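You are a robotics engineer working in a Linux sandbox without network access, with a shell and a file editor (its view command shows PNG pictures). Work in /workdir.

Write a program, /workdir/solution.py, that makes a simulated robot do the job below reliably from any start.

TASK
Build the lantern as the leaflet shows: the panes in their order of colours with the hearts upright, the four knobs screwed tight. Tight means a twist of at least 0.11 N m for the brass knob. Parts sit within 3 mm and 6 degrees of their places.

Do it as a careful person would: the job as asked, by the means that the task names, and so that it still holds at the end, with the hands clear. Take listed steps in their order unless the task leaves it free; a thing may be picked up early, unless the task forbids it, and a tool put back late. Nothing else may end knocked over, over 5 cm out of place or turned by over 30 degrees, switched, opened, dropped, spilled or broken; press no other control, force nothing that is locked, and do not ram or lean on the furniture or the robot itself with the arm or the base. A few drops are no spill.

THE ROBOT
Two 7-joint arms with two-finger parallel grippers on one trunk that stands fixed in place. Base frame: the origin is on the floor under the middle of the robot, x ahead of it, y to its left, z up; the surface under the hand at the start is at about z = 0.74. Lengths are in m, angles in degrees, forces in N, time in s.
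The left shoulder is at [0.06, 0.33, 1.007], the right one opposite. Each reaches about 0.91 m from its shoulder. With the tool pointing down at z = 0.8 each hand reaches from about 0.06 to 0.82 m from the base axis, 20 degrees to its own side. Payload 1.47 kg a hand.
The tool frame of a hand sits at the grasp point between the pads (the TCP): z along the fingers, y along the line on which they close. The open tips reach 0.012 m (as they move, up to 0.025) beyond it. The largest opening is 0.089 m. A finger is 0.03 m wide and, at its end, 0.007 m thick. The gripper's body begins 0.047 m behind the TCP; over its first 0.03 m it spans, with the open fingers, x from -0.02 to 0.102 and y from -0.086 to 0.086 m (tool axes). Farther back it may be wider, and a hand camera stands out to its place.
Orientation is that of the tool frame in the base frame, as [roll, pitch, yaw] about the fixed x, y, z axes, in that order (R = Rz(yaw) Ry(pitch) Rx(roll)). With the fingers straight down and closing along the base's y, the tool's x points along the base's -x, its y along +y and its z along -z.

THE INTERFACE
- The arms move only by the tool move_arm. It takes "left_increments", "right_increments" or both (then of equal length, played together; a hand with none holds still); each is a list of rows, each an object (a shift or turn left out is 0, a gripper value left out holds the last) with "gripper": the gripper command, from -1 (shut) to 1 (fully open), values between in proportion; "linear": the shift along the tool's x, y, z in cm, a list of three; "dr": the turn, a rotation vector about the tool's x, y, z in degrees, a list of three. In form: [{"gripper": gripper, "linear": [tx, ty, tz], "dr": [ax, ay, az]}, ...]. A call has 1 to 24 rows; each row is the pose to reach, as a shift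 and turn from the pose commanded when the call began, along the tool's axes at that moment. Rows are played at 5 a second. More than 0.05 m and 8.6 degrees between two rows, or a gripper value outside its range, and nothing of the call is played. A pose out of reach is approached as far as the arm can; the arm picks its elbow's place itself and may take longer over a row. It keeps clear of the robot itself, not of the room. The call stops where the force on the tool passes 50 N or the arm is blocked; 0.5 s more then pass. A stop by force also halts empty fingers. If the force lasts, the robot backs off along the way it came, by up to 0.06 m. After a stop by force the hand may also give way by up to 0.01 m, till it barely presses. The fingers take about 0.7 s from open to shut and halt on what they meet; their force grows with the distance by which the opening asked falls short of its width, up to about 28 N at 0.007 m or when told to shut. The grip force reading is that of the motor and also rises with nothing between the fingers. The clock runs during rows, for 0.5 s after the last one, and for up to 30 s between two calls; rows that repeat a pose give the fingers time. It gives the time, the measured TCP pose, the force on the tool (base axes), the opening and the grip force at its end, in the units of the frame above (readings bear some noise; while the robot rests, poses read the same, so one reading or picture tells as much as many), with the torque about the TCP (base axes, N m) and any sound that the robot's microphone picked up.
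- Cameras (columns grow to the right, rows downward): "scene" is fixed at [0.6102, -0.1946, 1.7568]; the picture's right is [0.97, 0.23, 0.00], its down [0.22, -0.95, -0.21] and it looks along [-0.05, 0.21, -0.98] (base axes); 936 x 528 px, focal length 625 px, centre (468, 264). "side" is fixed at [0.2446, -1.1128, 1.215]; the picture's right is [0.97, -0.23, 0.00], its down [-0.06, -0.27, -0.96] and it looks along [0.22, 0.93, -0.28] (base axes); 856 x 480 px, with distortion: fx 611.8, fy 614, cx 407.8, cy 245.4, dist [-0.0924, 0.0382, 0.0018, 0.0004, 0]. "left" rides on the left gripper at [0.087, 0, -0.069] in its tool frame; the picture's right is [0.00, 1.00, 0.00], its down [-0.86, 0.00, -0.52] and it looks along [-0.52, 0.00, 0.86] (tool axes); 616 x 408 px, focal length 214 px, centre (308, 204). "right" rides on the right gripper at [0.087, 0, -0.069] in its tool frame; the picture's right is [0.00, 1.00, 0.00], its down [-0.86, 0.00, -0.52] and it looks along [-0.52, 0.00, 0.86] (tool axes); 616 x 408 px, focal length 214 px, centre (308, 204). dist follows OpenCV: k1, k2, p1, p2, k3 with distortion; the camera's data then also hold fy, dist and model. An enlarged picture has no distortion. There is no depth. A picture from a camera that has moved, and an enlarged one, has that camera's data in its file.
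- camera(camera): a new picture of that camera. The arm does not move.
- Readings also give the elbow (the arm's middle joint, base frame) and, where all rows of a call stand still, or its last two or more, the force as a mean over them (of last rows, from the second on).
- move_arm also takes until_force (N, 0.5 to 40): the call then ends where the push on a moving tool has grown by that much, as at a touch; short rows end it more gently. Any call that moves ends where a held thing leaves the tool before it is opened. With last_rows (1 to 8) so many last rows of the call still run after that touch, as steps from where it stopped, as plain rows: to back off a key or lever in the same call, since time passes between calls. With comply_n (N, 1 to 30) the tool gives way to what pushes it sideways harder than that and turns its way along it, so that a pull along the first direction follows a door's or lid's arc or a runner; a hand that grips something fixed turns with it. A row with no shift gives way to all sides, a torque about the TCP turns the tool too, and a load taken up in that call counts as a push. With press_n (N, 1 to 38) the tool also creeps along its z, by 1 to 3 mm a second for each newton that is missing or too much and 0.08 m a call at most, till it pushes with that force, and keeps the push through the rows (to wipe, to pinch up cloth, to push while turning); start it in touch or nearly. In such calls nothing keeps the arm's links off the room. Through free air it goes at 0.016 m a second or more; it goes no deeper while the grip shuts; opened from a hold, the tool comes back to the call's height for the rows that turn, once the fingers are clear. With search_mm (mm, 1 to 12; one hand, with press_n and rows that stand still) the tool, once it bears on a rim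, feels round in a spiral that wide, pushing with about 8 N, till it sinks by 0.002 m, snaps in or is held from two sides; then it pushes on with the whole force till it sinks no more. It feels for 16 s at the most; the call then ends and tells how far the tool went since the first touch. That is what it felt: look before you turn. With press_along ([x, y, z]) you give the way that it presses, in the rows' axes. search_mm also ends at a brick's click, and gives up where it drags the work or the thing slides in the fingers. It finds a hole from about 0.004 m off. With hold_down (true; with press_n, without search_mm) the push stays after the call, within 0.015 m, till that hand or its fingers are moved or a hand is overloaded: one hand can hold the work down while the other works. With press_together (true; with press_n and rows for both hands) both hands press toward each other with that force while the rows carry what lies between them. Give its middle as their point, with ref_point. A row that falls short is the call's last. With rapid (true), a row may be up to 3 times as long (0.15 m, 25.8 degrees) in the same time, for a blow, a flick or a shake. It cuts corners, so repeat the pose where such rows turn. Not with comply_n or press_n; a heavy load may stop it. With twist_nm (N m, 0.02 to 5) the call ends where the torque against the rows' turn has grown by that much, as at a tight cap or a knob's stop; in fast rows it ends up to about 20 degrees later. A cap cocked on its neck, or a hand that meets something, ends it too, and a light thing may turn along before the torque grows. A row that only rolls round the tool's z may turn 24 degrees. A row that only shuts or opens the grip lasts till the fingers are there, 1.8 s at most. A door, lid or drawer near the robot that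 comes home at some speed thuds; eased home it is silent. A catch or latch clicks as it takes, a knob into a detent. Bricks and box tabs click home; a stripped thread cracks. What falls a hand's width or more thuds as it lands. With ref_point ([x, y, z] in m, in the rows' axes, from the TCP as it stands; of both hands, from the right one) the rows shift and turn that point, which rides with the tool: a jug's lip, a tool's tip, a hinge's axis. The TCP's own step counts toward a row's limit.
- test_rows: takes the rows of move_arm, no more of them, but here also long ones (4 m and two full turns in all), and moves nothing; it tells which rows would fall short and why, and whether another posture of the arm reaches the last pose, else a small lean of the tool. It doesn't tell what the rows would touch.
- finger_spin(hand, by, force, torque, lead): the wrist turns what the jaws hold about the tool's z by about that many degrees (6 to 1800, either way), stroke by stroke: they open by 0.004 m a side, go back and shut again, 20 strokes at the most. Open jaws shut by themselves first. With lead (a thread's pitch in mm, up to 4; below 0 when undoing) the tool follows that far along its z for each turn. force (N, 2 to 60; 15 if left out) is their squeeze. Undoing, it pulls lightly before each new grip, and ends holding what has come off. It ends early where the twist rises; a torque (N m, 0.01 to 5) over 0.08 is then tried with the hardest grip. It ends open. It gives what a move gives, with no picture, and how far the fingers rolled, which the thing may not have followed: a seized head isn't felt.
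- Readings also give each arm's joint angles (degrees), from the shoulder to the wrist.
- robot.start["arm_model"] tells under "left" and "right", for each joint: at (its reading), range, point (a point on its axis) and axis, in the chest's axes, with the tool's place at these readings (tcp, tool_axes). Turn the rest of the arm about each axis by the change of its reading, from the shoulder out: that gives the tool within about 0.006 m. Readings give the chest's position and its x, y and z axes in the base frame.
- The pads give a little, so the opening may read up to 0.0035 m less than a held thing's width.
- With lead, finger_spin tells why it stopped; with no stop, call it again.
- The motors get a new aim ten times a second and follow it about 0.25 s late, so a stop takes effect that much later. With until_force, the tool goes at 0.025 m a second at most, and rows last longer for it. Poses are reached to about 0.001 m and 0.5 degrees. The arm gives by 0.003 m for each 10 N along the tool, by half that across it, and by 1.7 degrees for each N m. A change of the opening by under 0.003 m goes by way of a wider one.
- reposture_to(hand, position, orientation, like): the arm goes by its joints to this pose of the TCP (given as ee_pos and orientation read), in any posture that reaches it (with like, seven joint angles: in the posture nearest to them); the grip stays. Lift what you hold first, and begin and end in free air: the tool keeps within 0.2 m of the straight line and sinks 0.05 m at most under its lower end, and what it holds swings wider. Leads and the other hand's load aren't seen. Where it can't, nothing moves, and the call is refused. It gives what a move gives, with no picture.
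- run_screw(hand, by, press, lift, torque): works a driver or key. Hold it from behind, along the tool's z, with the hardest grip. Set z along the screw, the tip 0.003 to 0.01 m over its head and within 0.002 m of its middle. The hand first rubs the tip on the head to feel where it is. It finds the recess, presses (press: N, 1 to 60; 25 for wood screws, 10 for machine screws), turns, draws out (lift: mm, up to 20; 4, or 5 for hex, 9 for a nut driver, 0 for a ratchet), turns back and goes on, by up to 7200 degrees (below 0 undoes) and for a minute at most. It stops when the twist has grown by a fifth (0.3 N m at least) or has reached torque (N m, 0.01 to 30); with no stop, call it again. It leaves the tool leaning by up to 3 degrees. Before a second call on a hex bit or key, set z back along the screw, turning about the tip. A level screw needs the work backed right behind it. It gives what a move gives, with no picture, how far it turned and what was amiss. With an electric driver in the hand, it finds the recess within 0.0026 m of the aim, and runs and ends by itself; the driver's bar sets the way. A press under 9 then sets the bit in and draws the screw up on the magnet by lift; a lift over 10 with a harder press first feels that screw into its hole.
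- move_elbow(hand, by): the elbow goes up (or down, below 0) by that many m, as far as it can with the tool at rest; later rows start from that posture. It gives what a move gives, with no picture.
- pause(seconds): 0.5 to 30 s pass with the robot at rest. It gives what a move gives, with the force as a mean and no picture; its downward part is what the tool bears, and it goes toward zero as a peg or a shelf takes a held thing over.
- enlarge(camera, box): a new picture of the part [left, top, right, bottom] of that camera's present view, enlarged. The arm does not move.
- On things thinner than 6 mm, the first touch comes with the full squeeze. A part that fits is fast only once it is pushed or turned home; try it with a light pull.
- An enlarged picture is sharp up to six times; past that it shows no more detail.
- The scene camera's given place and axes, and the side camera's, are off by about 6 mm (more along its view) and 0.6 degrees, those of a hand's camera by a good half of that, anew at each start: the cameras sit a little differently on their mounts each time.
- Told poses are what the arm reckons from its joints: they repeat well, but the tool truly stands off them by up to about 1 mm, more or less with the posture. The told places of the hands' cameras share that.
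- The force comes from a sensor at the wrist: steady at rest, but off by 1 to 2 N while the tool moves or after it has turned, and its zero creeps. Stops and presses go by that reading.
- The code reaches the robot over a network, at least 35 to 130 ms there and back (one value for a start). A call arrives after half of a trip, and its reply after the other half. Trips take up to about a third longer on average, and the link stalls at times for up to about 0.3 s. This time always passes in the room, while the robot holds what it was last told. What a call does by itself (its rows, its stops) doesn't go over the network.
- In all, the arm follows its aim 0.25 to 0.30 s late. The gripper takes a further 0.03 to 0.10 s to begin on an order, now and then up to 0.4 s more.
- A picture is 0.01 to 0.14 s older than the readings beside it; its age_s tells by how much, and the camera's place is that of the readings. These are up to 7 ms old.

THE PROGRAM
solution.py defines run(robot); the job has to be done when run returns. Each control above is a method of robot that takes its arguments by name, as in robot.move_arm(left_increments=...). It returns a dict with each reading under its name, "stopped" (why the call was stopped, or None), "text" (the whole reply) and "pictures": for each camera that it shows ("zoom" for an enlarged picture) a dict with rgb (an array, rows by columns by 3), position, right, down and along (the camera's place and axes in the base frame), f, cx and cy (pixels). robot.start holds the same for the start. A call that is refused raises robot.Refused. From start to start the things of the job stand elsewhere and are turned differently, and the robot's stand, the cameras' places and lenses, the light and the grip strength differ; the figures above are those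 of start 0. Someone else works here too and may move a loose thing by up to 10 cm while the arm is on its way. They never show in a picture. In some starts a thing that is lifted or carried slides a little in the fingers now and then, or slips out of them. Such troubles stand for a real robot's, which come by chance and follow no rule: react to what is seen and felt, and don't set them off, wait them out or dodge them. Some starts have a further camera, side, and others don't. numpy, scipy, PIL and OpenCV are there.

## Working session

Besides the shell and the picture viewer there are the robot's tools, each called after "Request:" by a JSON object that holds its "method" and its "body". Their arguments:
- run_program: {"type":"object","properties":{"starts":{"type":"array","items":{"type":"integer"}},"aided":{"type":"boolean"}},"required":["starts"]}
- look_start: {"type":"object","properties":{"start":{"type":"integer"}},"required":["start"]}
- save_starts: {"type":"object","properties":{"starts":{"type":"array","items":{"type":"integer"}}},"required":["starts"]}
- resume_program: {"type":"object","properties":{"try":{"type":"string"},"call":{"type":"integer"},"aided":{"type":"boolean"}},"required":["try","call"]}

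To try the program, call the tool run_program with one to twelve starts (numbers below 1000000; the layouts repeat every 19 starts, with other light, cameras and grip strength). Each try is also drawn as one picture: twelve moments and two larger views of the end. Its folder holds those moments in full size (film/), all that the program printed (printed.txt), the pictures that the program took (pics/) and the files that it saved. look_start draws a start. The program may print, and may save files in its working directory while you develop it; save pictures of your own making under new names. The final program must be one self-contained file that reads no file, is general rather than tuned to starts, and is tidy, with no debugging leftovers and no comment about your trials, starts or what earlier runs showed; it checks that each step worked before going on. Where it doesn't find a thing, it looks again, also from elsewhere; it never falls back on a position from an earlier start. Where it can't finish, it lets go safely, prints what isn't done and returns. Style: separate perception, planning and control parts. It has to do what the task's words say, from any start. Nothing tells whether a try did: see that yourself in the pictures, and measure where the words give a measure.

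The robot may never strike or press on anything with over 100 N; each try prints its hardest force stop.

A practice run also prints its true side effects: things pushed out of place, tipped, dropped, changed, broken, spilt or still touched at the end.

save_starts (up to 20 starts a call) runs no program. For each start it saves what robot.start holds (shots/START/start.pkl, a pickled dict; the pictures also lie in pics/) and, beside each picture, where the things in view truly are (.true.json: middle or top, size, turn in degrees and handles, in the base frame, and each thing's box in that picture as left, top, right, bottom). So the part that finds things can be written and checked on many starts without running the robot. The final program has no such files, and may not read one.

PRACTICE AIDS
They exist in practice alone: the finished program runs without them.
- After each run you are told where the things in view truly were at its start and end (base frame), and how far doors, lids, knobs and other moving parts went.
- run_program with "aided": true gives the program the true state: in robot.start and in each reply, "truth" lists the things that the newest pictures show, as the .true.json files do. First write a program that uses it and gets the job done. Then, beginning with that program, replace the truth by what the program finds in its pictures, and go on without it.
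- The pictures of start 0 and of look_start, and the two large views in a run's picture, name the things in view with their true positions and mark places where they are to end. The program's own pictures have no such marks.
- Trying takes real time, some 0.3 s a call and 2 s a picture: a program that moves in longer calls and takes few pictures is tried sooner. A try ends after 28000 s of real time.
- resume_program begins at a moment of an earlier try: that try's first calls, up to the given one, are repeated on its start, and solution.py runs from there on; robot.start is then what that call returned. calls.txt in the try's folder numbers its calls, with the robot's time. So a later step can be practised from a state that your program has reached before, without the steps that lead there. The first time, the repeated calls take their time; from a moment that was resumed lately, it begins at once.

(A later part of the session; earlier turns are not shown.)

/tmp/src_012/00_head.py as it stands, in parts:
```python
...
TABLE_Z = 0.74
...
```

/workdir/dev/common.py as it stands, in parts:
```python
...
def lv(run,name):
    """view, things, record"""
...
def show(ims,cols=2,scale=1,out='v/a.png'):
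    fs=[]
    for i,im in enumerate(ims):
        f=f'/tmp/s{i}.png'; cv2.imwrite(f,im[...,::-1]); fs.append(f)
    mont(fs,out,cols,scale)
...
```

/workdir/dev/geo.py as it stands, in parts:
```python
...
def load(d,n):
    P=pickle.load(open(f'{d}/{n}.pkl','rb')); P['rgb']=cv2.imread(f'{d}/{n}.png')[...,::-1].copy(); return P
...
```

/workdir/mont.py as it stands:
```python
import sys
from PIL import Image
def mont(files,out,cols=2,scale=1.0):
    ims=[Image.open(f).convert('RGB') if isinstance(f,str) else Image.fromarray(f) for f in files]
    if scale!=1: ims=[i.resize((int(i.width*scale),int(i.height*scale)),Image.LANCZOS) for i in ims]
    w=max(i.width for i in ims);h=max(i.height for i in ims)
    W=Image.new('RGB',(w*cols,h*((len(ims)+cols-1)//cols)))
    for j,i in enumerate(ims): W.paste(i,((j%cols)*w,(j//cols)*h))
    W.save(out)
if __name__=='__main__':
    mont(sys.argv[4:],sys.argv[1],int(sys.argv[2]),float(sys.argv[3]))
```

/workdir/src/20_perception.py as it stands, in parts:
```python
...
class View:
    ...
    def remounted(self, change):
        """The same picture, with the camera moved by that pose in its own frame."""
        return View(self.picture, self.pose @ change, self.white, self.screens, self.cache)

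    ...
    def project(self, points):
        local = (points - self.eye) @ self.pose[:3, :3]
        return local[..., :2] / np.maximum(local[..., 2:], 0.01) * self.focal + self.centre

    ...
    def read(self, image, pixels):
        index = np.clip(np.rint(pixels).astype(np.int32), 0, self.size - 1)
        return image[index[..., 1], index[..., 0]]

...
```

Request:
{"method": "run_program", "body": {"starts": [114,115,116,117,118,119,120,121,126,132], "aided": true}}

```text
start 114: the program ran to its end; ended at 1067 s after 584 calls; force stops 0; side effects: ln knob0 on the floor; picture: runs/017_start114/film.png
truly, at the start (base frame, m): lantern base middle [0.608, 0.011, 0.806], turned -8.0 degrees; grooved post middle [0.592, 0.199, 0.802], turned -91.0 degrees; grooved post middle [0.591, 0.139, 0.802], turned -1.0 degrees; grooved post middle [0.652, 0.198, 0.802], turned -91.0 degrees; grooved post middle [0.651, 0.138, 0.802], turned 179.0 degrees; red pane middle [0.584, -0.193, 0.799], turned -78.0 degrees; yellow pane middle [0.496, -0.212, 0.799], turned -78.0 degrees; blue pane middle [0.628, -0.183, 0.799], turned -78.0 degrees; green pane middle [0.54, -0.202, 0.799], turned -78.0 degrees; battery tea light middle [0.477, 0.088, 0.759], turned -135.0 degrees; roof frame middle [0.684, 0.335, 0.764], turned -91.0 degrees; brass knob middle [0.499, -0.086, 0.753], turned -174.0 degrees; brass knob middle [0.698, -0.232, 0.753], turned 38.0 degrees; brass knob middle [0.666, -0.279, 0.753], turned 137.0 degrees; brass knob middle [0.68, -0.151, 0.753], turned -11.0 degrees; post stand middle [0.621, 0.169, 0.757], turned -91.0 degrees
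truly, at the end (base frame, m): lantern base middle [0.572, 0.008, 0.806], turned -9.0 degrees; grooved post middle [0.609, -0.043, 0.808], turned 81.0 degrees; grooved post middle [0.521, -0.029, 0.808], turned -9.0 degrees; grooved post middle [0.623, 0.046, 0.808], turned 171.0 degrees; grooved post middle [0.534, 0.06, 0.808], turned -96.0 degrees; red pane middle [0.528, 0.015, 0.807], turned -99.0 degrees; yellow pane middle [0.565, -0.036, 0.807], turned -9.0 degrees; blue pane middle [0.616, 0.001, 0.807], turned -99.0 degrees; green pane middle [0.579, 0.053, 0.807], turned -9.0 degrees; battery tea light middle [0.572, 0.009, 0.777], turned -174.0 degrees; roof frame middle [0.572, 0.008, 0.862], turned -99.0 degrees; brass knob middle [0.422, -0.079, 0.013], turned -164.0 degrees; brass knob middle [0.521, -0.029, 0.883], turned -20.0 degrees; brass knob middle [0.623, 0.046, 0.883], turned 140.0 degrees; brass knob middle [0.61, -0.043, 0.883], turned 19.0 degrees
Trouble: the post has moved.
Trouble: the knob is not where it was seen.
Trouble: the knob is not where it was seen.
Trouble: the knob is not where it was seen.
Trouble: the knob is not where it was seen.
Trouble: the knob is not where it was seen.
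Trouble: the knob is not where it was seen.
Trouble: no knob is in sight.
Trouble: the knob is not where it was seen.
Giving up: Lost('the knob is not where it was seen')
Not done: the front left knob is not in place, the back left knob is not tight, the back right knob is not tight, the front right knob is not tight.

start 115: the program ran to its end; ended at 1341 s after 662 calls; force stops 0; side effects: none; picture: runs/017_start115/film.png
truly, at the start (base frame, m): lantern base middle [0.634, 0.072, 0.806], turned -100.0 degrees; grooved post middle [0.624, 0.282, 0.802], turned -93.0 degrees; grooved post middle [0.62, 0.222, 0.802], turned -3.0 degrees; grooved post middle [0.684, 0.278, 0.802], turned -93.0 degrees; grooved post middle [0.68, 0.218, 0.802], turned 177.0 degrees; red pane middle [0.647, -0.135, 0.799], turned -89.0 degrees; yellow pane middle [0.557, -0.136, 0.799], turned -89.0 degrees; blue pane middle [0.692, -0.134, 0.799], turned -89.0 degrees; green pane middle [0.602, -0.135, 0.799], turned -89.0 degrees; battery tea light middle [0.518, 0.112, 0.759], turned -8.0 degrees; roof frame middle [0.647, 0.41, 0.764], turned -99.0 degrees; brass knob middle [0.578, -0.251, 0.753], turned 159.0 degrees; brass knob middle [0.63, -0.065, 0.753], turned 10.0 degrees; brass knob middle [0.691, -0.055, 0.753], turned 156.0 degrees; brass knob middle [0.691, -0.211, 0.753], turned 27.0 degrees
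truly, at the end (base frame, m): lantern base middle [0.539, 0.057, 0.806], turned -115.0 degrees; grooved post middle [0.517, 0.116, 0.808], turned -116.0 degrees; grooved post middle [0.598, 0.078, 0.808], turned 153.0 degrees; grooved post middle [0.479, 0.035, 0.808], turned -25.0 degrees; grooved post middle [0.559, -0.004, 0.808], turned 64.0 degrees; red pane middle [0.498, 0.075, 0.807], turned -115.0 degrees; yellow pane middle [0.52, 0.016, 0.807], turned -26.0 degrees; blue pane middle [0.579, 0.038, 0.807], turned -115.0 degrees; green pane middle [0.558, 0.097, 0.807], turned -25.0 degrees; battery tea light middle [0.539, 0.058, 0.777], turned -49.0 degrees; roof frame middle [0.539, 0.057, 0.862], turned -116.0 degrees; brass knob middle [0.56, -0.003, 0.879], turned 40.0 degrees; brass knob middle [0.599, 0.078, 0.879], turned -49.0 degrees; brass knob middle [0.518, 0.117, 0.879], turned 29.0 degrees; brass knob middle [0.479, 0.035, 0.879], turned -157.0 degrees
The lantern is built and its four knobs are tight.

start 116: the program ran to its end; ended at 1500 s after 807 calls; force stops 0; side effects: none; picture: runs/017_start116/film.png
truly, at the start (base frame, m): lantern base middle [0.567, 0.076, 0.806], turned 112.0 degrees; grooved post middle [0.575, 0.275, 0.802], turned -87.0 degrees; grooved post middle [0.578, 0.215, 0.802], turned 3.0 degrees; grooved post middle [0.635, 0.278, 0.802], turned -87.0 degrees; grooved post middle [0.638, 0.218, 0.802], turned -177.0 degrees; red pane middle [0.568, -0.11, 0.799], turned -90.0 degrees; yellow pane middle [0.478, -0.11, 0.799], turned -90.0 degrees; blue pane middle [0.613, -0.11, 0.799], turned -90.0 degrees; green pane middle [0.523, -0.11, 0.799], turned -90.0 degrees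; battery tea light middle [0.48, 0.202, 0.759], turned 124.0 degrees; roof frame middle [0.655, 0.393, 0.764], turned -84.0 degrees; brass knob middle [0.644, -0.034, 0.753], turned -145.0 degrees; brass knob middle [0.505, -0.213, 0.753], turned 28.0 degrees; brass knob middle [0.618, -0.177, 0.753], turned -87.0 degrees; brass knob middle [0.563, -0.226, 0.753], turned 98.0 degrees; post stand middle [0.607, 0.246, 0.757], turned -87.0 degrees
truly, at the end (base frame, m): lantern base middle [0.545, 0.053, 0.806], turned 85.0 degrees; grooved post middle [0.585, 0.004, 0.808], turned 85.0 degrees; grooved post middle [0.496, 0.012, 0.808], turned -5.0 degrees; grooved post middle [0.594, 0.094, 0.808], turned 174.0 degrees; grooved post middle [0.503, 0.101, 0.808], turned -95.0 degrees; red pane middle [0.5, 0.057, 0.807], turned -95.0 degrees; yellow pane middle [0.541, 0.008, 0.807], turned 175.0 degrees; blue pane middle [0.59, 0.05, 0.807], turned -96.0 degrees; green pane middle [0.548, 0.098, 0.807], turned 176.0 degrees; battery tea light middle [0.546, 0.053, 0.777], turned 75.0 degrees; roof frame middle [0.544, 0.054, 0.862], turned 174.0 degrees; brass knob middle [0.504, 0.102, 0.879], turned -153.0 degrees; brass knob middle [0.594, 0.094, 0.879], turned 49.0 degrees; brass knob middle [0.496, 0.013, 0.879], turned 73.0 degrees; brass knob middle [0.586, 0.005, 0.879], turned -154.0 degrees
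Trouble: the post has moved.
Trouble: the lantern is not where it was seen.
The lantern is built and its four knobs are tight.

start 117: the program ran to its end; ended at 1526 s after 760 calls; force stops 0; side effects: none; picture: runs/017_start117/film.png
truly, at the start (base frame, m): lantern base middle [0.595, 0.024, 0.806], turned -90.0 degrees; grooved post middle [0.553, 0.217, 0.802], turned -79.0 degrees; grooved post middle [0.565, 0.158, 0.802], turned 11.0 degrees; grooved post middle [0.612, 0.228, 0.802], turned -79.0 degrees; grooved post middle [0.624, 0.169, 0.802], turned -169.0 degrees; red pane middle [0.61, -0.142, 0.799], turned -93.0 degrees; yellow pane middle [0.52, -0.138, 0.799], turned -93.0 degrees; blue pane middle [0.655, -0.145, 0.799], turned -93.0 degrees; green pane middle [0.565, -0.14, 0.799], turned -93.0 degrees; battery tea light middle [0.458, 0.166, 0.759], turned 118.0 degrees; roof frame middle [0.54, 0.346, 0.764], turned -69.0 degrees; brass knob middle [0.637, -0.07, 0.753], turned 141.0 degrees; brass knob middle [0.468, -0.175, 0.753], turned -54.0 degrees; brass knob middle [0.47, -0.023, 0.753], turned 100.0 degrees; brass knob middle [0.617, -0.285, 0.753], turned 74.0 degrees; pane rack middle [0.588, -0.141, 0.754], turned -93.0 degrees
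truly, at the end (base frame, m): lantern base middle [0.573, 0.017, 0.806], turned -99.0 degrees; grooved post middle [0.522, -0.021, 0.808], turned -9.0 degrees; grooved post middle [0.534, 0.068, 0.808], turned -98.0 degrees; grooved post middle [0.623, 0.055, 0.808], turned 171.0 degrees; grooved post middle [0.61, -0.035, 0.808], turned 81.0 degrees; red pane middle [0.528, 0.023, 0.807], turned -98.0 degrees; yellow pane middle [0.566, -0.028, 0.807], turned -9.0 degrees; blue pane middle [0.617, 0.01, 0.807], turned -98.0 degrees; green pane middle [0.579, 0.062, 0.807], turned -8.0 degrees; battery tea light middle [0.574, 0.017, 0.777], turned 110.0 degrees; roof frame middle [0.573, 0.017, 0.862], turned -99.0 degrees; brass knob middle [0.521, -0.021, 0.879], turned -89.0 degrees; brass knob middle [0.624, 0.055, 0.879], turned -32.0 degrees; brass knob middle [0.535, 0.068, 0.879], turned 128.0 degrees; brass knob middle [0.61, -0.034, 0.879], turned -35.0 degrees; roof rest middle [0.54, 0.346, 0.75], turned -69.0 degrees
The lantern is built and its four knobs are tight.

start 118: the program ran to its end; ended at 1002 s after 523 calls; force stops 0; side effects: ln knob3 on the floor; picture: runs/017_start118/film.png
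truly, at the start (base frame, m): lantern base middle [0.599, 0.047, 0.806], turned -82.0 degrees; grooved post middle [0.587, 0.249, 0.802], turned -115.0 degrees; grooved post middle [0.561, 0.194, 0.802], turned -25.0 degrees; grooved post middle [0.641, 0.223, 0.802], turned -115.0 degrees; grooved post middle [0.616, 0.169, 0.802], turned 155.0 degrees; red pane middle [0.612, -0.151, 0.799], turned -88.0 degrees; yellow pane middle [0.522, -0.154, 0.799], turned -88.0 degrees; blue pane middle [0.657, -0.149, 0.799], turned -88.0 degrees; green pane middle [0.567, -0.152, 0.799], turned -88.0 degrees; battery tea light middle [0.454, 0.081, 0.759], turned -142.0 degrees; roof frame middle [0.543, 0.376, 0.764], turned -99.0 degrees; brass knob middle [0.473, 0.026, 0.753], turned -5.0 degrees; brass knob middle [0.464, -0.234, 0.753], turned 30.0 degrees; brass knob middle [0.63, -0.244, 0.753], turned -125.0 degrees; brass knob middle [0.508, -0.082, 0.753], turned -160.0 degrees; pane rack middle [0.589, -0.152, 0.754], turned -88.0 degrees
truly, at the end (base frame, m): lantern base middle [0.57, 0.02, 0.806], turned -83.0 degrees; grooved post middle [0.61, 0.069, 0.808], turned -174.0 degrees; grooved post middle [0.521, 0.06, 0.808], turned -82.0 degrees; grooved post middle [0.62, -0.02, 0.808], turned 97.0 degrees; grooved post middle [0.53, -0.03, 0.808], turned 6.0 degrees; red pane middle [0.525, 0.014, 0.807], turned -85.0 degrees; yellow pane middle [0.576, -0.025, 0.807], turned 6.0 degrees; blue pane middle [0.615, 0.024, 0.807], turned -84.0 degrees; green pane middle [0.566, 0.065, 0.807], turned 6.0 degrees; battery tea light middle [0.571, 0.02, 0.777], turned -150.0 degrees; roof frame middle [0.57, 0.02, 0.862], turned -174.0 degrees; brass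 knob middle [0.473, 0.026, 0.753], turned -5.0 degrees; brass knob middle [0.609, 0.07, 0.883], turned -132.0 degrees; brass knob middle [0.62, -0.019, 0.883], turned -94.0 degrees; brass knob middle [0.186, 0.322, 0.011], turned -177.0 degrees; roof rest middle [0.543, 0.376, 0.75], turned -99.0 degrees
Trouble: the knob slipped out of the fingers.
Trouble: the knob is not where it was seen.
Trouble: the knob is not where it was seen.
Trouble: the knob is not where it was seen.
Trouble: there is no way to move the knob.
Trouble: the knob is not where it was seen.
Trouble: the knob is not where it was seen.
Trouble: the knob is not where it was seen.
Giving up: Lost('the knob is not where it was seen')
Not done: the front right knob is not in place, the front left knob is not in place, the back left knob is not tight, the back right knob is not tight.

start 119: the program ran to its end; ended at 1542 s after 830 calls; force stops 0; side effects: none; picture: runs/017_start119/film.png
truly, at the start (base frame, m): lantern base middle [0.659, -0.027, 0.806], turned -89.0 degrees; grooved post middle [0.592, 0.139, 0.802], turned -55.0 degrees; grooved post middle [0.626, 0.09, 0.802], turned 35.0 degrees; grooved post middle [0.641, 0.173, 0.802], turned -55.0 degrees; grooved post middle [0.675, 0.124, 0.802], turned -145.0 degrees; red pane middle [0.658, -0.173, 0.799], turned -77.0 degrees; yellow pane middle [0.571, -0.193, 0.799], turned -77.0 degrees; blue pane middle [0.702, -0.162, 0.799], turned -77.0 degrees; green pane middle [0.615, -0.183, 0.799], turned -77.0 degrees; battery tea light middle [0.521, 0.184, 0.759], turned -18.0 degrees; roof frame middle [0.677, 0.35, 0.764], turned -91.0 degrees; brass knob middle [0.52, -0.27, 0.753], turned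 116.0 degrees; brass knob middle [0.515, -0.148, 0.753], turned -115.0 degrees; brass knob middle [0.721, -0.313, 0.753], turned -143.0 degrees; brass knob middle [0.539, -0.038, 0.753], turned 160.0 degrees; pane rack middle [0.636, -0.178, 0.754], turned -77.0 degrees
truly, at the end (base frame, m): lantern base middle [0.545, -0.011, 0.806], turned -108.0 degrees; grooved post middle [0.488, -0.04, 0.808], turned -18.0 degrees; grooved post middle [0.515, 0.046, 0.808], turned -108.0 degrees; grooved post middle [0.601, 0.018, 0.808], turned 162.0 degrees; grooved post middle [0.573, -0.068, 0.808], turned 72.0 degrees; red pane middle [0.502, 0.004, 0.807], turned -108.0 degrees; yellow pane middle [0.53, -0.054, 0.807], turned -18.0 degrees; blue pane middle [0.587, -0.024, 0.807], turned -108.0 degrees; green pane middle [0.559, 0.032, 0.807], turned -18.0 degrees; battery tea light middle [0.545, -0.011, 0.777], turned -66.0 degrees; roof frame middle [0.545, -0.01, 0.862], turned -108.0 degrees; brass knob middle [0.573, -0.068, 0.879], turned -4.0 degrees; brass knob middle [0.601, 0.018, 0.879], turned -28.0 degrees; brass knob middle [0.488, -0.04, 0.879], turned 51.0 degrees; brass knob middle [0.516, 0.046, 0.879], turned 5.0 degrees
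Trouble: the knob slipped out of the fingers.
Trouble: the knob has moved.
Trouble: the knob is not where it was seen.
The lantern is built and its four knobs are tight.

start 120: the program ran to its end; ended at 1352 s after 686 calls; force stops 0; side effects: none; picture: runs/017_start120/film.png
truly, at the start (base frame, m): lantern base middle [0.636, 0.036, 0.806], turned 47.0 degrees; grooved post middle [0.631, 0.226, 0.802], turned -92.0 degrees; grooved post middle [0.629, 0.166, 0.802], turned -2.0 degrees; grooved post middle [0.691, 0.224, 0.802], turned -92.0 degrees; grooved post middle [0.689, 0.164, 0.802], turned 178.0 degrees; red pane middle [0.6, -0.179, 0.799], turned -94.0 degrees; yellow pane middle [0.51, -0.172, 0.799], turned -94.0 degrees; blue pane middle [0.645, -0.183, 0.799], turned -94.0 degrees; green pane middle [0.555, -0.176, 0.799], turned -94.0 degrees; battery tea light middle [0.502, 0.26, 0.759], turned 174.0 degrees; roof frame middle [0.619, 0.355, 0.764], turned -100.0 degrees; brass knob middle [0.646, -0.111, 0.753], turned 144.0 degrees; brass knob middle [0.664, -0.265, 0.753], turned -24.0 degrees; brass knob middle [0.503, 0.006, 0.753], turned -100.0 degrees; brass knob middle [0.595, -0.295, 0.753], turned -132.0 degrees
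truly, at the end (base frame, m): lantern base middle [0.58, 0.013, 0.806], turned 44.0 degrees; grooved post middle [0.517, 0.013, 0.808], turned -45.0 degrees; grooved post middle [0.581, 0.076, 0.808], turned -136.0 degrees; grooved post middle [0.644, 0.012, 0.808], turned 134.0 degrees; grooved post middle [0.579, -0.051, 0.808], turned 44.0 degrees; red pane middle [0.549, 0.045, 0.807], turned 45.0 degrees; yellow pane middle [0.548, -0.018, 0.807], turned -46.0 degrees; blue pane middle [0.611, -0.019, 0.807], turned -136.0 degrees; green pane middle [0.613, 0.044, 0.807], turned -45.0 degrees; battery tea light middle [0.58, 0.012, 0.777], turned 173.0 degrees; roof frame middle [0.581, 0.014, 0.862], turned -136.0 degrees; brass knob middle [0.581, 0.077, 0.879], turned -136.0 degrees; brass knob middle [0.579, -0.05, 0.879], turned -168.0 degrees; brass knob middle [0.517, 0.014, 0.879], turned -3.0 degrees; brass knob middle [0.644, 0.012, 0.879], turned 36.0 degrees
Trouble: no red pane is in sight.
The lantern is built and its four knobs are tight.

start 121: the program ran to its end; ended at 1133 s after 577 calls; force stops 0; side effects: none; picture: runs/017_start121/film.png
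truly, at the start (base frame, m): lantern base middle [0.607, 0.076, 0.806], turned -90.0 degrees; grooved post middle [0.452, 0.267, 0.802], turned -84.0 degrees; grooved post middle [0.459, 0.207, 0.802], turned 6.0 degrees; grooved post middle [0.512, 0.274, 0.802], turned -84.0 degrees; grooved post middle [0.518, 0.214, 0.802], turned -174.0 degrees; red pane middle [0.569, -0.108, 0.799], turned -93.0 degrees; yellow pane middle [0.48, -0.103, 0.799], turned -93.0 degrees; blue pane middle [0.614, -0.11, 0.799], turned -93.0 degrees; green pane middle [0.525, -0.106, 0.799], turned -93.0 degrees; battery tea light middle [0.49, 0.096, 0.759], turned 35.0 degrees; roof frame middle [0.504, 0.405, 0.764], turned -90.0 degrees; brass knob middle [0.547, -0.229, 0.753], turned 79.0 degrees; brass knob middle [0.75, -0.251, 0.753], turned -124.0 degrees; brass knob middle [0.552, -0.021, 0.753], turned -60.0 degrees; brass knob middle [0.498, -0.006, 0.753], turned -132.0 degrees; post stand middle [0.485, 0.241, 0.757], turned -84.0 degrees
truly, at the end (base frame, m): lantern base middle [0.502, 0.093, 0.806], turned -90.0 degrees; grooved post middle [0.547, 0.048, 0.808], turned 89.0 degrees; grooved post middle [0.457, 0.048, 0.808], turned 0.0 degrees; grooved post middle [0.547, 0.137, 0.808], turned 180.0 degrees; grooved post middle [0.458, 0.137, 0.808], turned -91.0 degrees; red pane middle [0.458, 0.092, 0.807], turned -91.0 degrees; yellow pane middle [0.503, 0.048, 0.807], turned 0.0 degrees; blue pane middle [0.548, 0.093, 0.807], turned -90.0 degrees; green pane middle [0.503, 0.137, 0.807], turned -180.0 degrees; battery tea light middle [0.503, 0.093, 0.777], turned -14.0 degrees; roof frame middle [0.502, 0.092, 0.862], turned -90.0 degrees;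 brass knob middle [0.547, 0.138, 0.883], turned 25.0 degrees; brass knob middle [0.547, 0.048, 0.883], turned -138.0 degrees; brass knob middle [0.457, 0.048, 0.883], turned 162.0 degrees; brass knob middle [0.554, 0.019, 0.751], turned -70.0 degrees; roof rest middle [0.503, 0.405, 0.75], turned -90.0 degrees
Trouble: the post slipped out of the fingers.
Trouble: the tea light has moved.
Trouble: the tea light is not where it was seen.
Trouble: the knob slipped out of the fingers.
Trouble: there is no way to move the knob.
Trouble: there is no way to move the knob.
Trouble: there is no way to move the knob.
Trouble: there is no way to move the knob.
Trouble: there is no way to move the knob.
Trouble: there is no way to move the knob.
Trouble: there is no way to move the knob.
Giving up: Trouble('there is no way to move the knob')
Not done: the front left knob is not in place, the back left knob is not tight, the back right knob is not tight, the front right knob is not tight.

start 126: the program ran to its end; ended at 1141 s after 529 calls; force stops 0; side effects: none; picture: runs/017_start126/film.png
truly, at the start (base frame, m): lantern base middle [0.637, 0.191, 0.806], turned -100.0 degrees; grooved post middle [0.609, 0.37, 0.802], turned -78.0 degrees; grooved post middle [0.621, 0.311, 0.802], turned 12.0 degrees; grooved post middle [0.667, 0.382, 0.802], turned -78.0 degrees; grooved post middle [0.68, 0.324, 0.802], turned -168.0 degrees; red pane middle [0.587, -0.01, 0.799], turned -96.0 degrees; yellow pane middle [0.498, 0.0, 0.799], turned -96.0 degrees; blue pane middle [0.632, -0.015, 0.799], turned -96.0 degrees; green pane middle [0.542, -0.005, 0.799], turned -96.0 degrees; battery tea light middle [0.514, 0.223, 0.759], turned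 -142.0 degrees; roof frame middle [0.622, 0.5, 0.764], turned -95.0 degrees; brass knob middle [0.719, -0.136, 0.753], turned -150.0 degrees; brass knob middle [0.599, -0.091, 0.753], turned 162.0 degrees; brass knob middle [0.516, -0.1, 0.753], turned -14.0 degrees; brass knob middle [0.558, -0.158, 0.753], turned 139.0 degrees; pane rack middle [0.565, -0.007, 0.754], turned -96.0 degrees
truly, at the end (base frame, m): lantern base middle [0.57, -0.119, 0.825], turned -87.0 degrees; grooved post middle [0.528, -0.162, 0.844], turned 2.0 degrees; grooved post middle [0.524, -0.075, 0.823], turned -87.0 degrees; grooved post middle [0.613, -0.074, 0.809], turned -179.0 degrees; grooved post middle [0.617, -0.161, 0.83], turned 93.0 degrees; red pane middle [0.527, -0.118, 0.833], turned -88.0 degrees; yellow pane middle [0.573, -0.161, 0.836], turned 0.0 degrees; blue pane middle [0.616, -0.117, 0.819], turned -87.0 degrees; green pane middle [0.569, -0.074, 0.815], turned -179.0 degrees; battery tea light middle [0.567, -0.125, 0.797], turned -173.0 degrees; roof frame middle [0.579, -0.105, 0.878], turned -179.0 degrees; brass knob middle [0.72, -0.136, 0.753], turned -150.0 degrees; brass knob middle [0.624, -0.057, 0.882], turned -94.0 degrees; brass knob middle [0.628, -0.144, 0.903], turned -51.0 degrees; brass knob middle [0.539, -0.145, 0.916], turned 147.0 degrees; roof rest middle [0.622, 0.5, 0.75], turned -95.0 degrees
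Trying again: the knob's thread hasn't caught.
Trouble: the lantern is not where it was seen.
Trouble: the knob is not where it was seen.
Trouble: the lantern is not where it was seen.
Trouble: the knob is not where it was seen.
Trouble: the knob is not where it was seen.
Trouble: the knob is not where it was seen.
Trouble: the knob is not where it was seen.
Trouble: the knob is not where it was seen.
Giving up: Lost('the knob is not where it was seen')
Not done: the front right knob is not in place, the front left knob is not in place, the back left knob is not tight, the back right knob is not tight.

start 132: the program ran to its end; ended at 1363 s after 674 calls; force stops 0; side effects: none; picture: runs/017_start132/film.png
truly, at the start (base frame, m): lantern base middle [0.635, 0.083, 0.806], turned -73.0 degrees; grooved post middle [0.608, 0.278, 0.802], turned -85.0 degrees; grooved post middle [0.614, 0.218, 0.802], turned 5.0 degrees; grooved post middle [0.668, 0.283, 0.802], turned -85.0 degrees; grooved post middle [0.673, 0.223, 0.802], turned -175.0 degrees; red pane middle [0.651, -0.062, 0.799], turned -100.0 degrees; yellow pane middle [0.563, -0.047, 0.799], turned -100.0 degrees; blue pane middle [0.696, -0.07, 0.799], turned -100.0 degrees; green pane middle [0.607, -0.055, 0.799], turned -100.0 degrees; battery tea light middle [0.52, 0.116, 0.759], turned -100.0 degrees; roof frame middle [0.607, 0.421, 0.764], turned -120.0 degrees; brass knob middle [0.646, -0.175, 0.753], turned -137.0 degrees; brass knob middle [0.542, -0.143, 0.753], turned -9.0 degrees; brass knob middle [0.756, -0.156, 0.753], turned 54.0 degrees; brass knob middle [0.823, -0.135, 0.753], turned -101.0 degrees; pane rack middle [0.629, -0.059, 0.754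], turned -100.0 degrees
truly, at the end (base frame, m): lantern base middle [0.583, 0.055, 0.806], turned -112.0 degrees; grooved post middle [0.558, 0.113, 0.808], turned -112.0 degrees; grooved post middle [0.525, 0.029, 0.808], turned -22.0 degrees; grooved post middle [0.608, -0.004, 0.808], turned 68.0 degrees; grooved post middle [0.642, 0.08, 0.808], turned 158.0 degrees; red pane middle [0.541, 0.071, 0.807], turned -111.0 degrees; yellow pane middle [0.566, 0.013, 0.807], turned 158.0 degrees; blue pane middle [0.625, 0.039, 0.807], turned -112.0 degrees; green pane middle [0.6, 0.097, 0.807], turned -21.0 degrees; battery tea light middle [0.584, 0.055, 0.777], turned -122.0 degrees; roof frame middle [0.583, 0.055, 0.862], turned 158.0 degrees; brass knob middle [0.608, -0.003, 0.879], turned 5.0 degrees; brass knob middle [0.642, 0.08, 0.879], turned -104.0 degrees; brass knob middle [0.525, 0.03, 0.879], turned -102.0 degrees; brass knob middle [0.558, 0.114, 0.879], turned 49.0 degrees; roof rest middle [0.607, 0.421, 0.75], turned -120.0 degrees
The lantern is built and its four knobs are tight.
```

```bash
cd /workdir; cat > dev/lg.sh <<'E'
#!/bin/bash
# lg.sh RUN from to : compact log between call numbers
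awk -v a=$2 -v b=$3 '{n=substr($2,2)+0; if(n>=a&&n<=b)print}' /workdir/runs/$1*/log.txt | sed -E 's/(lantern v[0-9]+ \[[^]]*\]).*/\1/' | cut -c1-${4:-170}
E
chmod +x dev/lg.sh; grep -n "SOUND\|stock\|slide\|TROUBLE" runs/017_start114/log.txt | cut -c1-330 | head -12; echo; grep -h "SOUND\|slipped" runs/017_start*/log.txt;  dev/lg.sh 017_start114 30 60
```

```text
5:  69 #36 stock roof  684 336 0.99; post 651 198 0.96; post 591 199 0.96; post 590 139 0.96; post 650 138 0.96; blue  627 -184 0.97; green 539 -203 0.71; yello 495 -212 0.79; red p 583 -193 0.72; knob 667 -280 1.00; knob 499 -87 1.00; knob 680 -152 1.00; knob 699 -233 1.00; tea l 476 87 0.96
7:  69 #36 slide [572.6 10.3 740.0|-0.0 0.0 -7.7] []
27: 152 #70 TROUBLE the post has moved
216: 769 #373 SOUND thud
217: 771 #374 SOUND thud
220: 777 #378 TROUBLE the knob is not where it was seen
222: 784 #392 stock 
226: 803 #400 TROUBLE the knob is not where it was seen
228: 814 #414 stock 
234: 849 #431 TROUBLE the knob is not where it was seen
236: 859 #445 stock 
242: 893 #462 TROUBLE the knob is not where it was seen

 769 #373 SOUND thud
 771 #374 SOUND thud
 707 #337 SOUND thud
 708 #338 SOUND thud
 708 #338 TROUBLE the knob slipped out of the fingers
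 129 #54 TROUBLE the knob slipped out of the fingers
 296 #130 SOUND thud
 298 #131 TROUBLE the post slipped out of the fingers
 928 #444 TROUBLE the knob slipped out of the fingers
  69 #36 calib [-1.51 1.22 6.24|0.18 -0.35 -0.14] base [607.6 10.3 740.0|-0.0 0.0 -7.7] 0.88
  69 #36 calib [-0.85 -10.25 6.93|-0.13 0.06 -0.64] base [607.6 10.3 740.0|-0.0 0.0 -7.8] 0.98
  69 #36 stock roof  684 336 0.99; post 651 198 0.96; post 591 199 0.96; post 590 139 0.96; post 650 138 0.96; blue  627 -184 0.97; green 539 -203 0.71; yello 495 -212 0.
  69 #36 ===== bring_base_near
  69 #36 slide [572.6 10.3 740.0|-0.0 0.0 -7.7] []
  90 #38 lantern v010 [-0.07 -0.11 0.08|-0.06 0.03 -0.02]
  93 #40   settle [-0.1  0.2 -0.2]
  95 #41   feel False off [-0.3 -0.  -0.2] F [ 0.  -0.1 -0.1] w 64.7
 102 #46 lantern v011 [-0.81 0.31 0.22|-0.04 0.03 0.03]
 102 #46 ===== install back left post
 106 #48 refind v012 post [651.4 197.4 750.7|-0.4 -0.3 -91.3] 0.90 [ 0.1 -0.4 -1.3]
 112 #51   settle [-0.3 -0.3  0. ]
 115 #52   feel False off [-0.  -0.2 -0.4] F [-0.2 -0.3 -0.1] w 37.6
 118 #54 took left post [652.3 196.8 752.3|-0.2 -0.3 -91.4] 0.00 cost 1.4 w 20.1 j3 6
 125 #57 inhand v014 d [-0.6 -0.2 -1.1] [0.3 0.1 0. ] 0.93
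 125 #57 lantern v014 [0.45 -0.63 0.05|-0.00 -0.00 -0.07]
 130 #60   settle [-0.5  0.5 -0.2]
```

```bash
cd /workdir && python3 - <<'E'
import pickle
V=pickle.load(open('runs/017_start114/views.pkl','rb')); last=None
for n,r in V.items():
    k=sorted([tuple(t['centre']) for t in r['truth'] or [] if t['name']=='brass knob' and t['centre'][0]<.55 and t['centre'][2]<.8])
    if k!=last and k: print(n,r['side'],k); last=k
E
grep -n "=====" runs/017_start114/log.txt; grep -n "refind" runs/017_start114/log.txt | cut -c1-110
```

```text
v001 None [(0.499, -0.086, 0.753)]
v072 right [(0.422, -0.079, 0.013)]
1:  14 #6 ===== get_ready
6:  69 #36 ===== bring_base_near
12: 102 #46 ===== install back left post
25: 143 #66 ===== install back right post
41: 218 #95 ===== install front right post
60: 270 #123 ===== install front left post
73: 312 #144 ===== install tea light
85: 347 #160 ===== install blue pane
101: 398 #187 ===== install green pane
117: 445 #211 ===== install yellow pane
133: 492 #235 ===== install red pane
149: 537 #258 ===== square_posts
155: 540 #260 ===== install roof frame
168: 588 #285 ===== install back left knob
181: 644 #315 ===== install back right knob
194: 690 #337 ===== install front right knob
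207: 734 #359 ===== install front left knob
13: 106 #48 refind v012 post [651.4 197.4 750.7|-0.4 -0.3 -91.3] 0.90 [ 0.1 -0.4 -1.3]
26: 147 #68 refind v016 post [648.2 145.8 751.2|0.3 0.4 39.8] 0.65 [-1.8  7.9 -0.8]
29: 176 #78 refind v020 post [592.4 197.8 751.4|-0.3 -0.1 -90.6] 0.84 [ 1.1 -1.4 -0.6]
42: 221 #97 refind v024 post [589.6 138.1 750.9|-0.0 -0.0 -0.8] 0.95 [-0.5 -1.2 -1.1]
61: 273 #125 refind v028 post [649.8 137.9 750.7|-0.2 -0.1 179.1] 0.91 [-0.7  0.8 -1.6]
74: 317 #146 refind v032 tea light [476.8 86.7 739.7|-0.6 0.2 -0.0] 1.00 [ 0.4 -0.6 -0.3]
86: 359 #167 refind v036 blue pane [627.5 -183.0 749.8|-0.1 -0.2 102.0] 0.70 [ 0.1  0.5 -0.2]
102: 402 #189 refind v040 green pane [539.8 -201.9 749.2|0.1 -0.3 102.0] 0.93 [ 0.7  1.  -0.8]
118: 449 #213 refind v044 yellow pane [495.5 -212.0 749.8|0.1 0.1 102.0] 1.00 [ 0.5  0.3 -0.2]
134: 495 #237 refind v048 red pane [584.0 -193.1 749.6|-0.2 -0.4 101.7] 0.94 [ 0.7 -0.  -0.4]
156: 552 #267 refind v053 roof frame [684.6 334.4 759.7|-0.1 -0.1 -0.8] 0.98 [ 0.6 -1.7 -0.3]
169: 600 #292 refind v057 knob [666.1 -278.6 739.7|0.1 -0.2 -0.0] 0.94 [-0.5  1.7 -0.3]
182: 648 #317 refind v061 knob [679.9 -150.7 739.8|0.2 -0.1 -0.0] 0.86 [-0.2  0.9 -0.2]
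195: 693 #339 refind v065 knob [697.9 -231.8 739.7|0.2 -0.0 -0.0] 0.97 [-0.6  1.3 -0.3]
208: 740 #361 refind v069 knob [499.1 -85.6 739.8|0.2 0.1 0.0] 0.91 [ 0.1  1.3 -0.2]
```

```bash
cd /workdir && dev/lg.sh 017_start114 359 378; sed -n '366,378p' runs/017_start114/calls.txt | tr '\n' ';'; echo; echo; dev/lg.sh 017_start118 328 340;  sed -n '330,339p' runs/017_start118/calls.txt | tr '\n' ';'; echo;echo; dev/lg.sh 017_start119 36 130 150| grep -v "settle\|feel F"; echo;  dev/lg.sh 017_start121 430 470 200
```

```text
 734 #359 lantern v068 [-0.47 -0.45 -0.07|-0.00 0.04 -0.19]
 734 #359 sits True v068 [ 0.  -0.3  0.6] 0.90
 734 #359 ===== install front left knob
 740 #361 refind v069 knob [499.1 -85.6 739.8|0.2 0.1 0.0] 0.91 [ 0.1  1.3 -0.2]
 746 #364   settle [ 0.4 -0.  -0.2]
 748 #365   feel False off [ 0.3  0.1 -0.2] F [ 0.3  0.3 -0.1] w 37.6
 752 #367 took right knob [499.0 -85.6 739.8|-0.0 0.1 -0.0] 0.00 cost 4.3 w 22.1 j3 7
 756 #369 inhand v071 d [-0.4  0.1 -0.3] [-0.   0.1 -0. ] 0.61
 763 #370   settle [-0.4  0.2  0.2]
 765 #371   feel False off [0.  0.3 0.7] F [-0.1  0.  -0.5] w 22.1
 768 #372   feel False off [ 0.4 -0.1 -0.1] F [-0.6  0.  -0.2] w 22.1
 769 #373 SOUND thud
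 771 #374 SOUND thud
 771 #374 set_down [430.0 -80.0 740.0|0.0 -0.0 -106.0]
 777 #378 pin_down v072 v073 knob [430.0 -80.0 740.0|0.0 -0.0 -106.0] 0.00 -> None None
 777 #378 TROUBLE the knob is not where it was seen
366 749.8 s move_arm;367 752.0 s move_arm;368 755.8 s move_arm;369 755.9 s enlarge;370 763.4 s move_arm;371 765.2 s move_arm;372 767.6 s move_arm;373 768.6 s move_arm;374 771.0 s move_arm;375 773.3 s move_arm;376 773.3 s enlarge;377 777.0 s move_arm;378 777.0 s enlarge;

 686 #330   settle [ 0.1 -0.3  0.4]
 689 #331   feel False off [ 0.1 -0.4  0.3] F [-0.2 -0.2  0.2] w 37.6
 692 #333 took right knob [508.0 -80.7 739.8|0.0 0.1 -0.0] 0.00 cost 4.9 w 22.1 j3 1
 702 #336 inhand v063 d [-0.4 -0.  -0.5] [-0.   0.1 -0. ] 0.63
 707 #337 SOUND thud
 707 #337 STOP stopped in row 11 (right hand): the held thing left the tool; the commanded pose is now the measured one
 707 #337   settle [-2.8 -3.5 55.9]
 708 #338 SOUND thud
 708 #338 TROUBLE the knob slipped out of the fingers
330 686.2 s move_arm;331 688.6 s move_arm;332 690.0 s move_arm;333 692.2 s move_arm;334 697.7 s move_arm;335 701.7 s move_arm;336 701.8 s enlarge;337 706.8 s move_arm;338 708.4 s move_arm;339 709.4 s move_arm;

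  72 #37 calib [0.99 3.46 -8.18|-0.09 -0.26 -0.06] base [659.1 -27.1 740.0|-0.0 0.0 0.3] 0.96
  72 #37 calib [-3.62 -0.37 -8.49|-0.19 0.45 0.77] base [659.1 -27.1 740.0|-0.0 0.0 0.6] 0.97
  72 #37 stock roof  678 351 0.98; post 642 174 0.94; post 592 140 0.94; post 626 90 0.94; post 676 124 0.94; blue  703 -162 0.76; green 615 -183 0.79
  72 #37 ===== bring_base_near
  72 #37 slide [549.1 -17.1 740.0|-0.0 0.0 0.3] ['knob']
 104 #44 refind v010 knob [539.8 -37.6 739.9|0.1 -0.1 -0.0] 0.86 [ 0.   0.6 -0.1]
 116 #50 took right knob [539.8 -37.8 740.7|-0.0 0.0 -0.0] 0.00 cost 1.2 w 21.8 j3 5
 121 #52 inhand v012 d [-0.5  0.   0.6] [-0.   0.1 -0. ] 0.56
 127 #53 STOP stopped in row 17 (right hand): the held thing left the tool; the commanded pose is now the measured one
 129 #54 TROUBLE the knob slipped out of the fingers
 137 #69 lantern v013 [0.01 -0.01 -0.03|-0.00 -0.00 0.28]
 137 #69 stock roof  678 351 0.97; post 642 174 0.94; post 592 140 0.94; post 626 90 0.94; post 676 124 0.94; blue  703 -162 0.77; green 615 -183 0.79
 137 #69 slide [549.1 -17.1 740.0|-0.0 0.0 0.6] []
 155 #73 lantern v014 [0.12 0.36 -0.23|0.06 -0.01 -0.26]
 176 #83 lantern v015 [0.68 0.05 -0.38|0.06 -0.00 0.47]
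 176 #83 ===== install back left post
 179 #85 refind v016 post [641.3 173.7 750.7|0.1 -0.4 -55.8] 0.93 [-0.6 -0.  -1.3]
 191 #91 took left post [641.4 173.7 751.4|0.1 -0.1 -55.9] 0.00 cost 1.5 w 20.1 j3 8
 198 #94 inhand v018 d [-0.3  0.1 -1.2] [-0.2  0.2  0. ] 0.93
 198 #94 lantern v018 [-0.67 0.45 0.03|0.04 -0.01 -0.03]
 214 #100   feel True off [ 0.2 -0.3  5. ] F [ 0.   0.5 -0.1] w 20.1
 216 #103 lantern v019 [0.08 -0.31 -0.18|0.11 0.06 -0.17]
 216 #103 sits True v019 [ 0.2  0.2 -0.4] 1.00
 216 #103 ===== install back right post
 221 #105 refind v020 None 
 225 #107 pin_down v020 v021 post [675.8 124.3 752.0|-0.0 0.0 34.5] 0.94 -> post [675.9 124.5 751.8|0.1 -0.1 -145.6] 0.97 tilt 0
 253 #115 took left post [675.8 124.1 751.9|0.1 -0.2 -145.5] 0.00 cost 1.5 w 20.1 j3 9
 260 #118 inhand v023 d [-0.4 -0.1 -0.4] [-0.  0. -0.] 0.78
 260 #118 lantern v023 [0.63 0.14 -0.12|0.06 -0.07 0.08]
 276 #124   feel True off [ 0.  -0.2  3.5] F [-0.3 -0.2  0.3] w 20.1
 278 #127 lantern v024 [-0.18 -0.38 0.44|0.07 -0.00 -0.16]
 278 #127 sits True v024 [ 0.   0.7 -0.9] 0.96
 278 #127 ===== install front right post
 286 #130 refind v025 post [592.4 138.9 750.9|-0.2 -0.1 -55.8] 0.98 [ 0.  -0.9 -1.1]

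 905 #431 catches True F [-0.3 -0.7 -1.1]
 908 #434 lantern v082 [-0.05 -0.26 0.10|0.01 -0.05 -0.02]
 908 #434 sits True v082 [-0.3  0.2  0.5] 0.83
 908 #434 ===== install front left knob
 911 #436 refind v083 knob [498.8 -5.3 739.8|0.2 -0.2 -0.0] 0.98 [ 0.9 -0.  -0.2]
 918 #439   settle [ 0.3  0.3 -0.1]
 920 #440   feel False off [ 0.4 -0.5 -0.4] F [-0.3 -0.1 -0.3] w 38.4
 924 #442 took right knob [498.7 -5.4 740.3|0.1 -0.3 0.0] 0.00 cost 4.5 w 21.6 j3 23
 926 #443 STOP stopped in row 9 (right hand): the held thing left the tool; the commanded pose is now the measured one
 928 #444 TROUBLE the knob slipped out of the fingers
 936 #456 lantern v085 [-0.37 -0.07 0.87|-0.12 -0.04 -0.39]
 936 #456 stock knob 552 18 0.76
 936 #456 seek True v085 knob [565.8 23.0 761.0|-28.6 85.1 -71.9] 0.00
 950 #462 pin_down v086 v087 knob [565.8 23.0 761.0|-28.6 85.1 -71.9] 0.00 -> knob [566.9 23.1 751.6|-29.3 84.9 -68.8] 0.92 tilt 90
 950 #462 TROUBLE there is no way to move the knob
```

```bash
cd /workdir && cat > /tmp/t3.py <<'E'
exec(open('/workdir/dev/common.py').read())
import os,re
ims=[]
for d in sorted(glob.glob('runs/017_*')):
    run=os.path.basename(d)
    st=sorted(glob.glob(d+'/state*.pkl'),key=lambda f:int(re.findall(r'state(\d+)',f)[0])); S=pickle.load(open(st[1],'rb'))
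    v,T,r=lv(run,1); v=v.remounted(S['scene']); im=v.rgb.copy()
    cv2.polylines(im,[v.project(np.c_[S['table'],[TABLE_Z]*4]).astype(np.int32)],True,(255,0,0),4)
    ims.append(cv2.resize(im,(400,int(400*im.shape[0]/im.shape[1])),interpolation=cv2.INTER_AREA)); print(run,(S['table']*1000).round().tolist())
show(ims,4)
E
python3 /tmp/t3.py; grep -h -B3 "catches" runs/017_start126/log.txt | cut -c1-130; grep -h "catches" runs/017_*/log.txt | awk '{print $NF}' | tr '\n' ' '
```

```text
017_start114 [[293.0, -176.0], [700.0, -281.0], [868.0, 368.0], [462.0, 473.0]]
017_start115 [[448.0, -292.0], [868.0, -292.0], [868.0, 488.0], [448.0, 488.0]]
017_start116 [[400.0, -292.0], [820.0, -292.0], [820.0, 488.0], [400.0, 488.0]]
017_start117 [[400.0, -348.0], [820.0, -348.0], [820.0, 436.0], [400.0, 436.0]]
017_start118 [[400.0, -292.0], [820.0, -292.0], [820.0, 488.0], [400.0, 488.0]]
017_start119 [[452.0, -344.0], [872.0, -344.0], [872.0, 436.0], [452.0, 436.0]]
017_start120 [[448.0, -344.0], [868.0, -344.0], [868.0, 436.0], [448.0, 436.0]]
017_start121 [[400.0, -296.0], [820.0, -296.0], [820.0, 488.0], [400.0, 488.0]]
017_start126 [[452.0, -196.0], [872.0, -196.0], [872.0, 588.0], [452.0, 588.0]]
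017_start132 [[500.0, -244.0], [920.0, -244.0], [920.0, 536.0], [500.0, 536.0]]
 627 #280   settle [ 0.1 -0.2  0.4]
 629 #281   feel True off [ 1.  -0.3  2.2] F [ 1.2 -0.3  0.5] w 21.6
 634 #283 roll False 332 -> j7 -156 j3 29 [576.9 157.2 898.8] F [2.9 0.5 2.2] tw 0.01
 638 #286 catches True F [ 0.6  0.5 -1.7]
--
 672 #302   settle [-0.3 -0.2  0.2]
 674 #303   feel True off [-0.3 -0.3  3.8] F [0.1 0.1 0.3] w 21.6
 680 #305 roll False 331 -> j7 -150 j3 36 [577.3  66.9 898.6] F [ 0.  -0.8  2.3] tw 0.01
 684 #308 catches True F [-0.5 -0.8 -1.7]
--
 717 #324   settle [0.1 0.  0.1]
 719 #325   feel True off [-0.1  0.   4.1] F [-0.1 -0.3 -3.5] w 21.6
 725 #327 roll False 334 -> j7 -163 j3 20 [487.3  65.7 899.6] F [-0.9 -0.8 -3.2] tw 0.0
 729 #330 catches False F [ 0.1 -0.9 -5.8]
-2.3] -3.3] -1.7] -3.4] -0.4] -1.6] -2.2] -2.1] -3.3] -1.1] -1.7] -2.4] -0.3] 0.6] -1.7] ] ] -1.2] -3.9] -3.8] -4.8] 0.5] ] 1.5] 2.1] -1.9] -0.9] -1.1] -1.7] -1.7] -5.8] 0.4] ] -1.8] ] 
```

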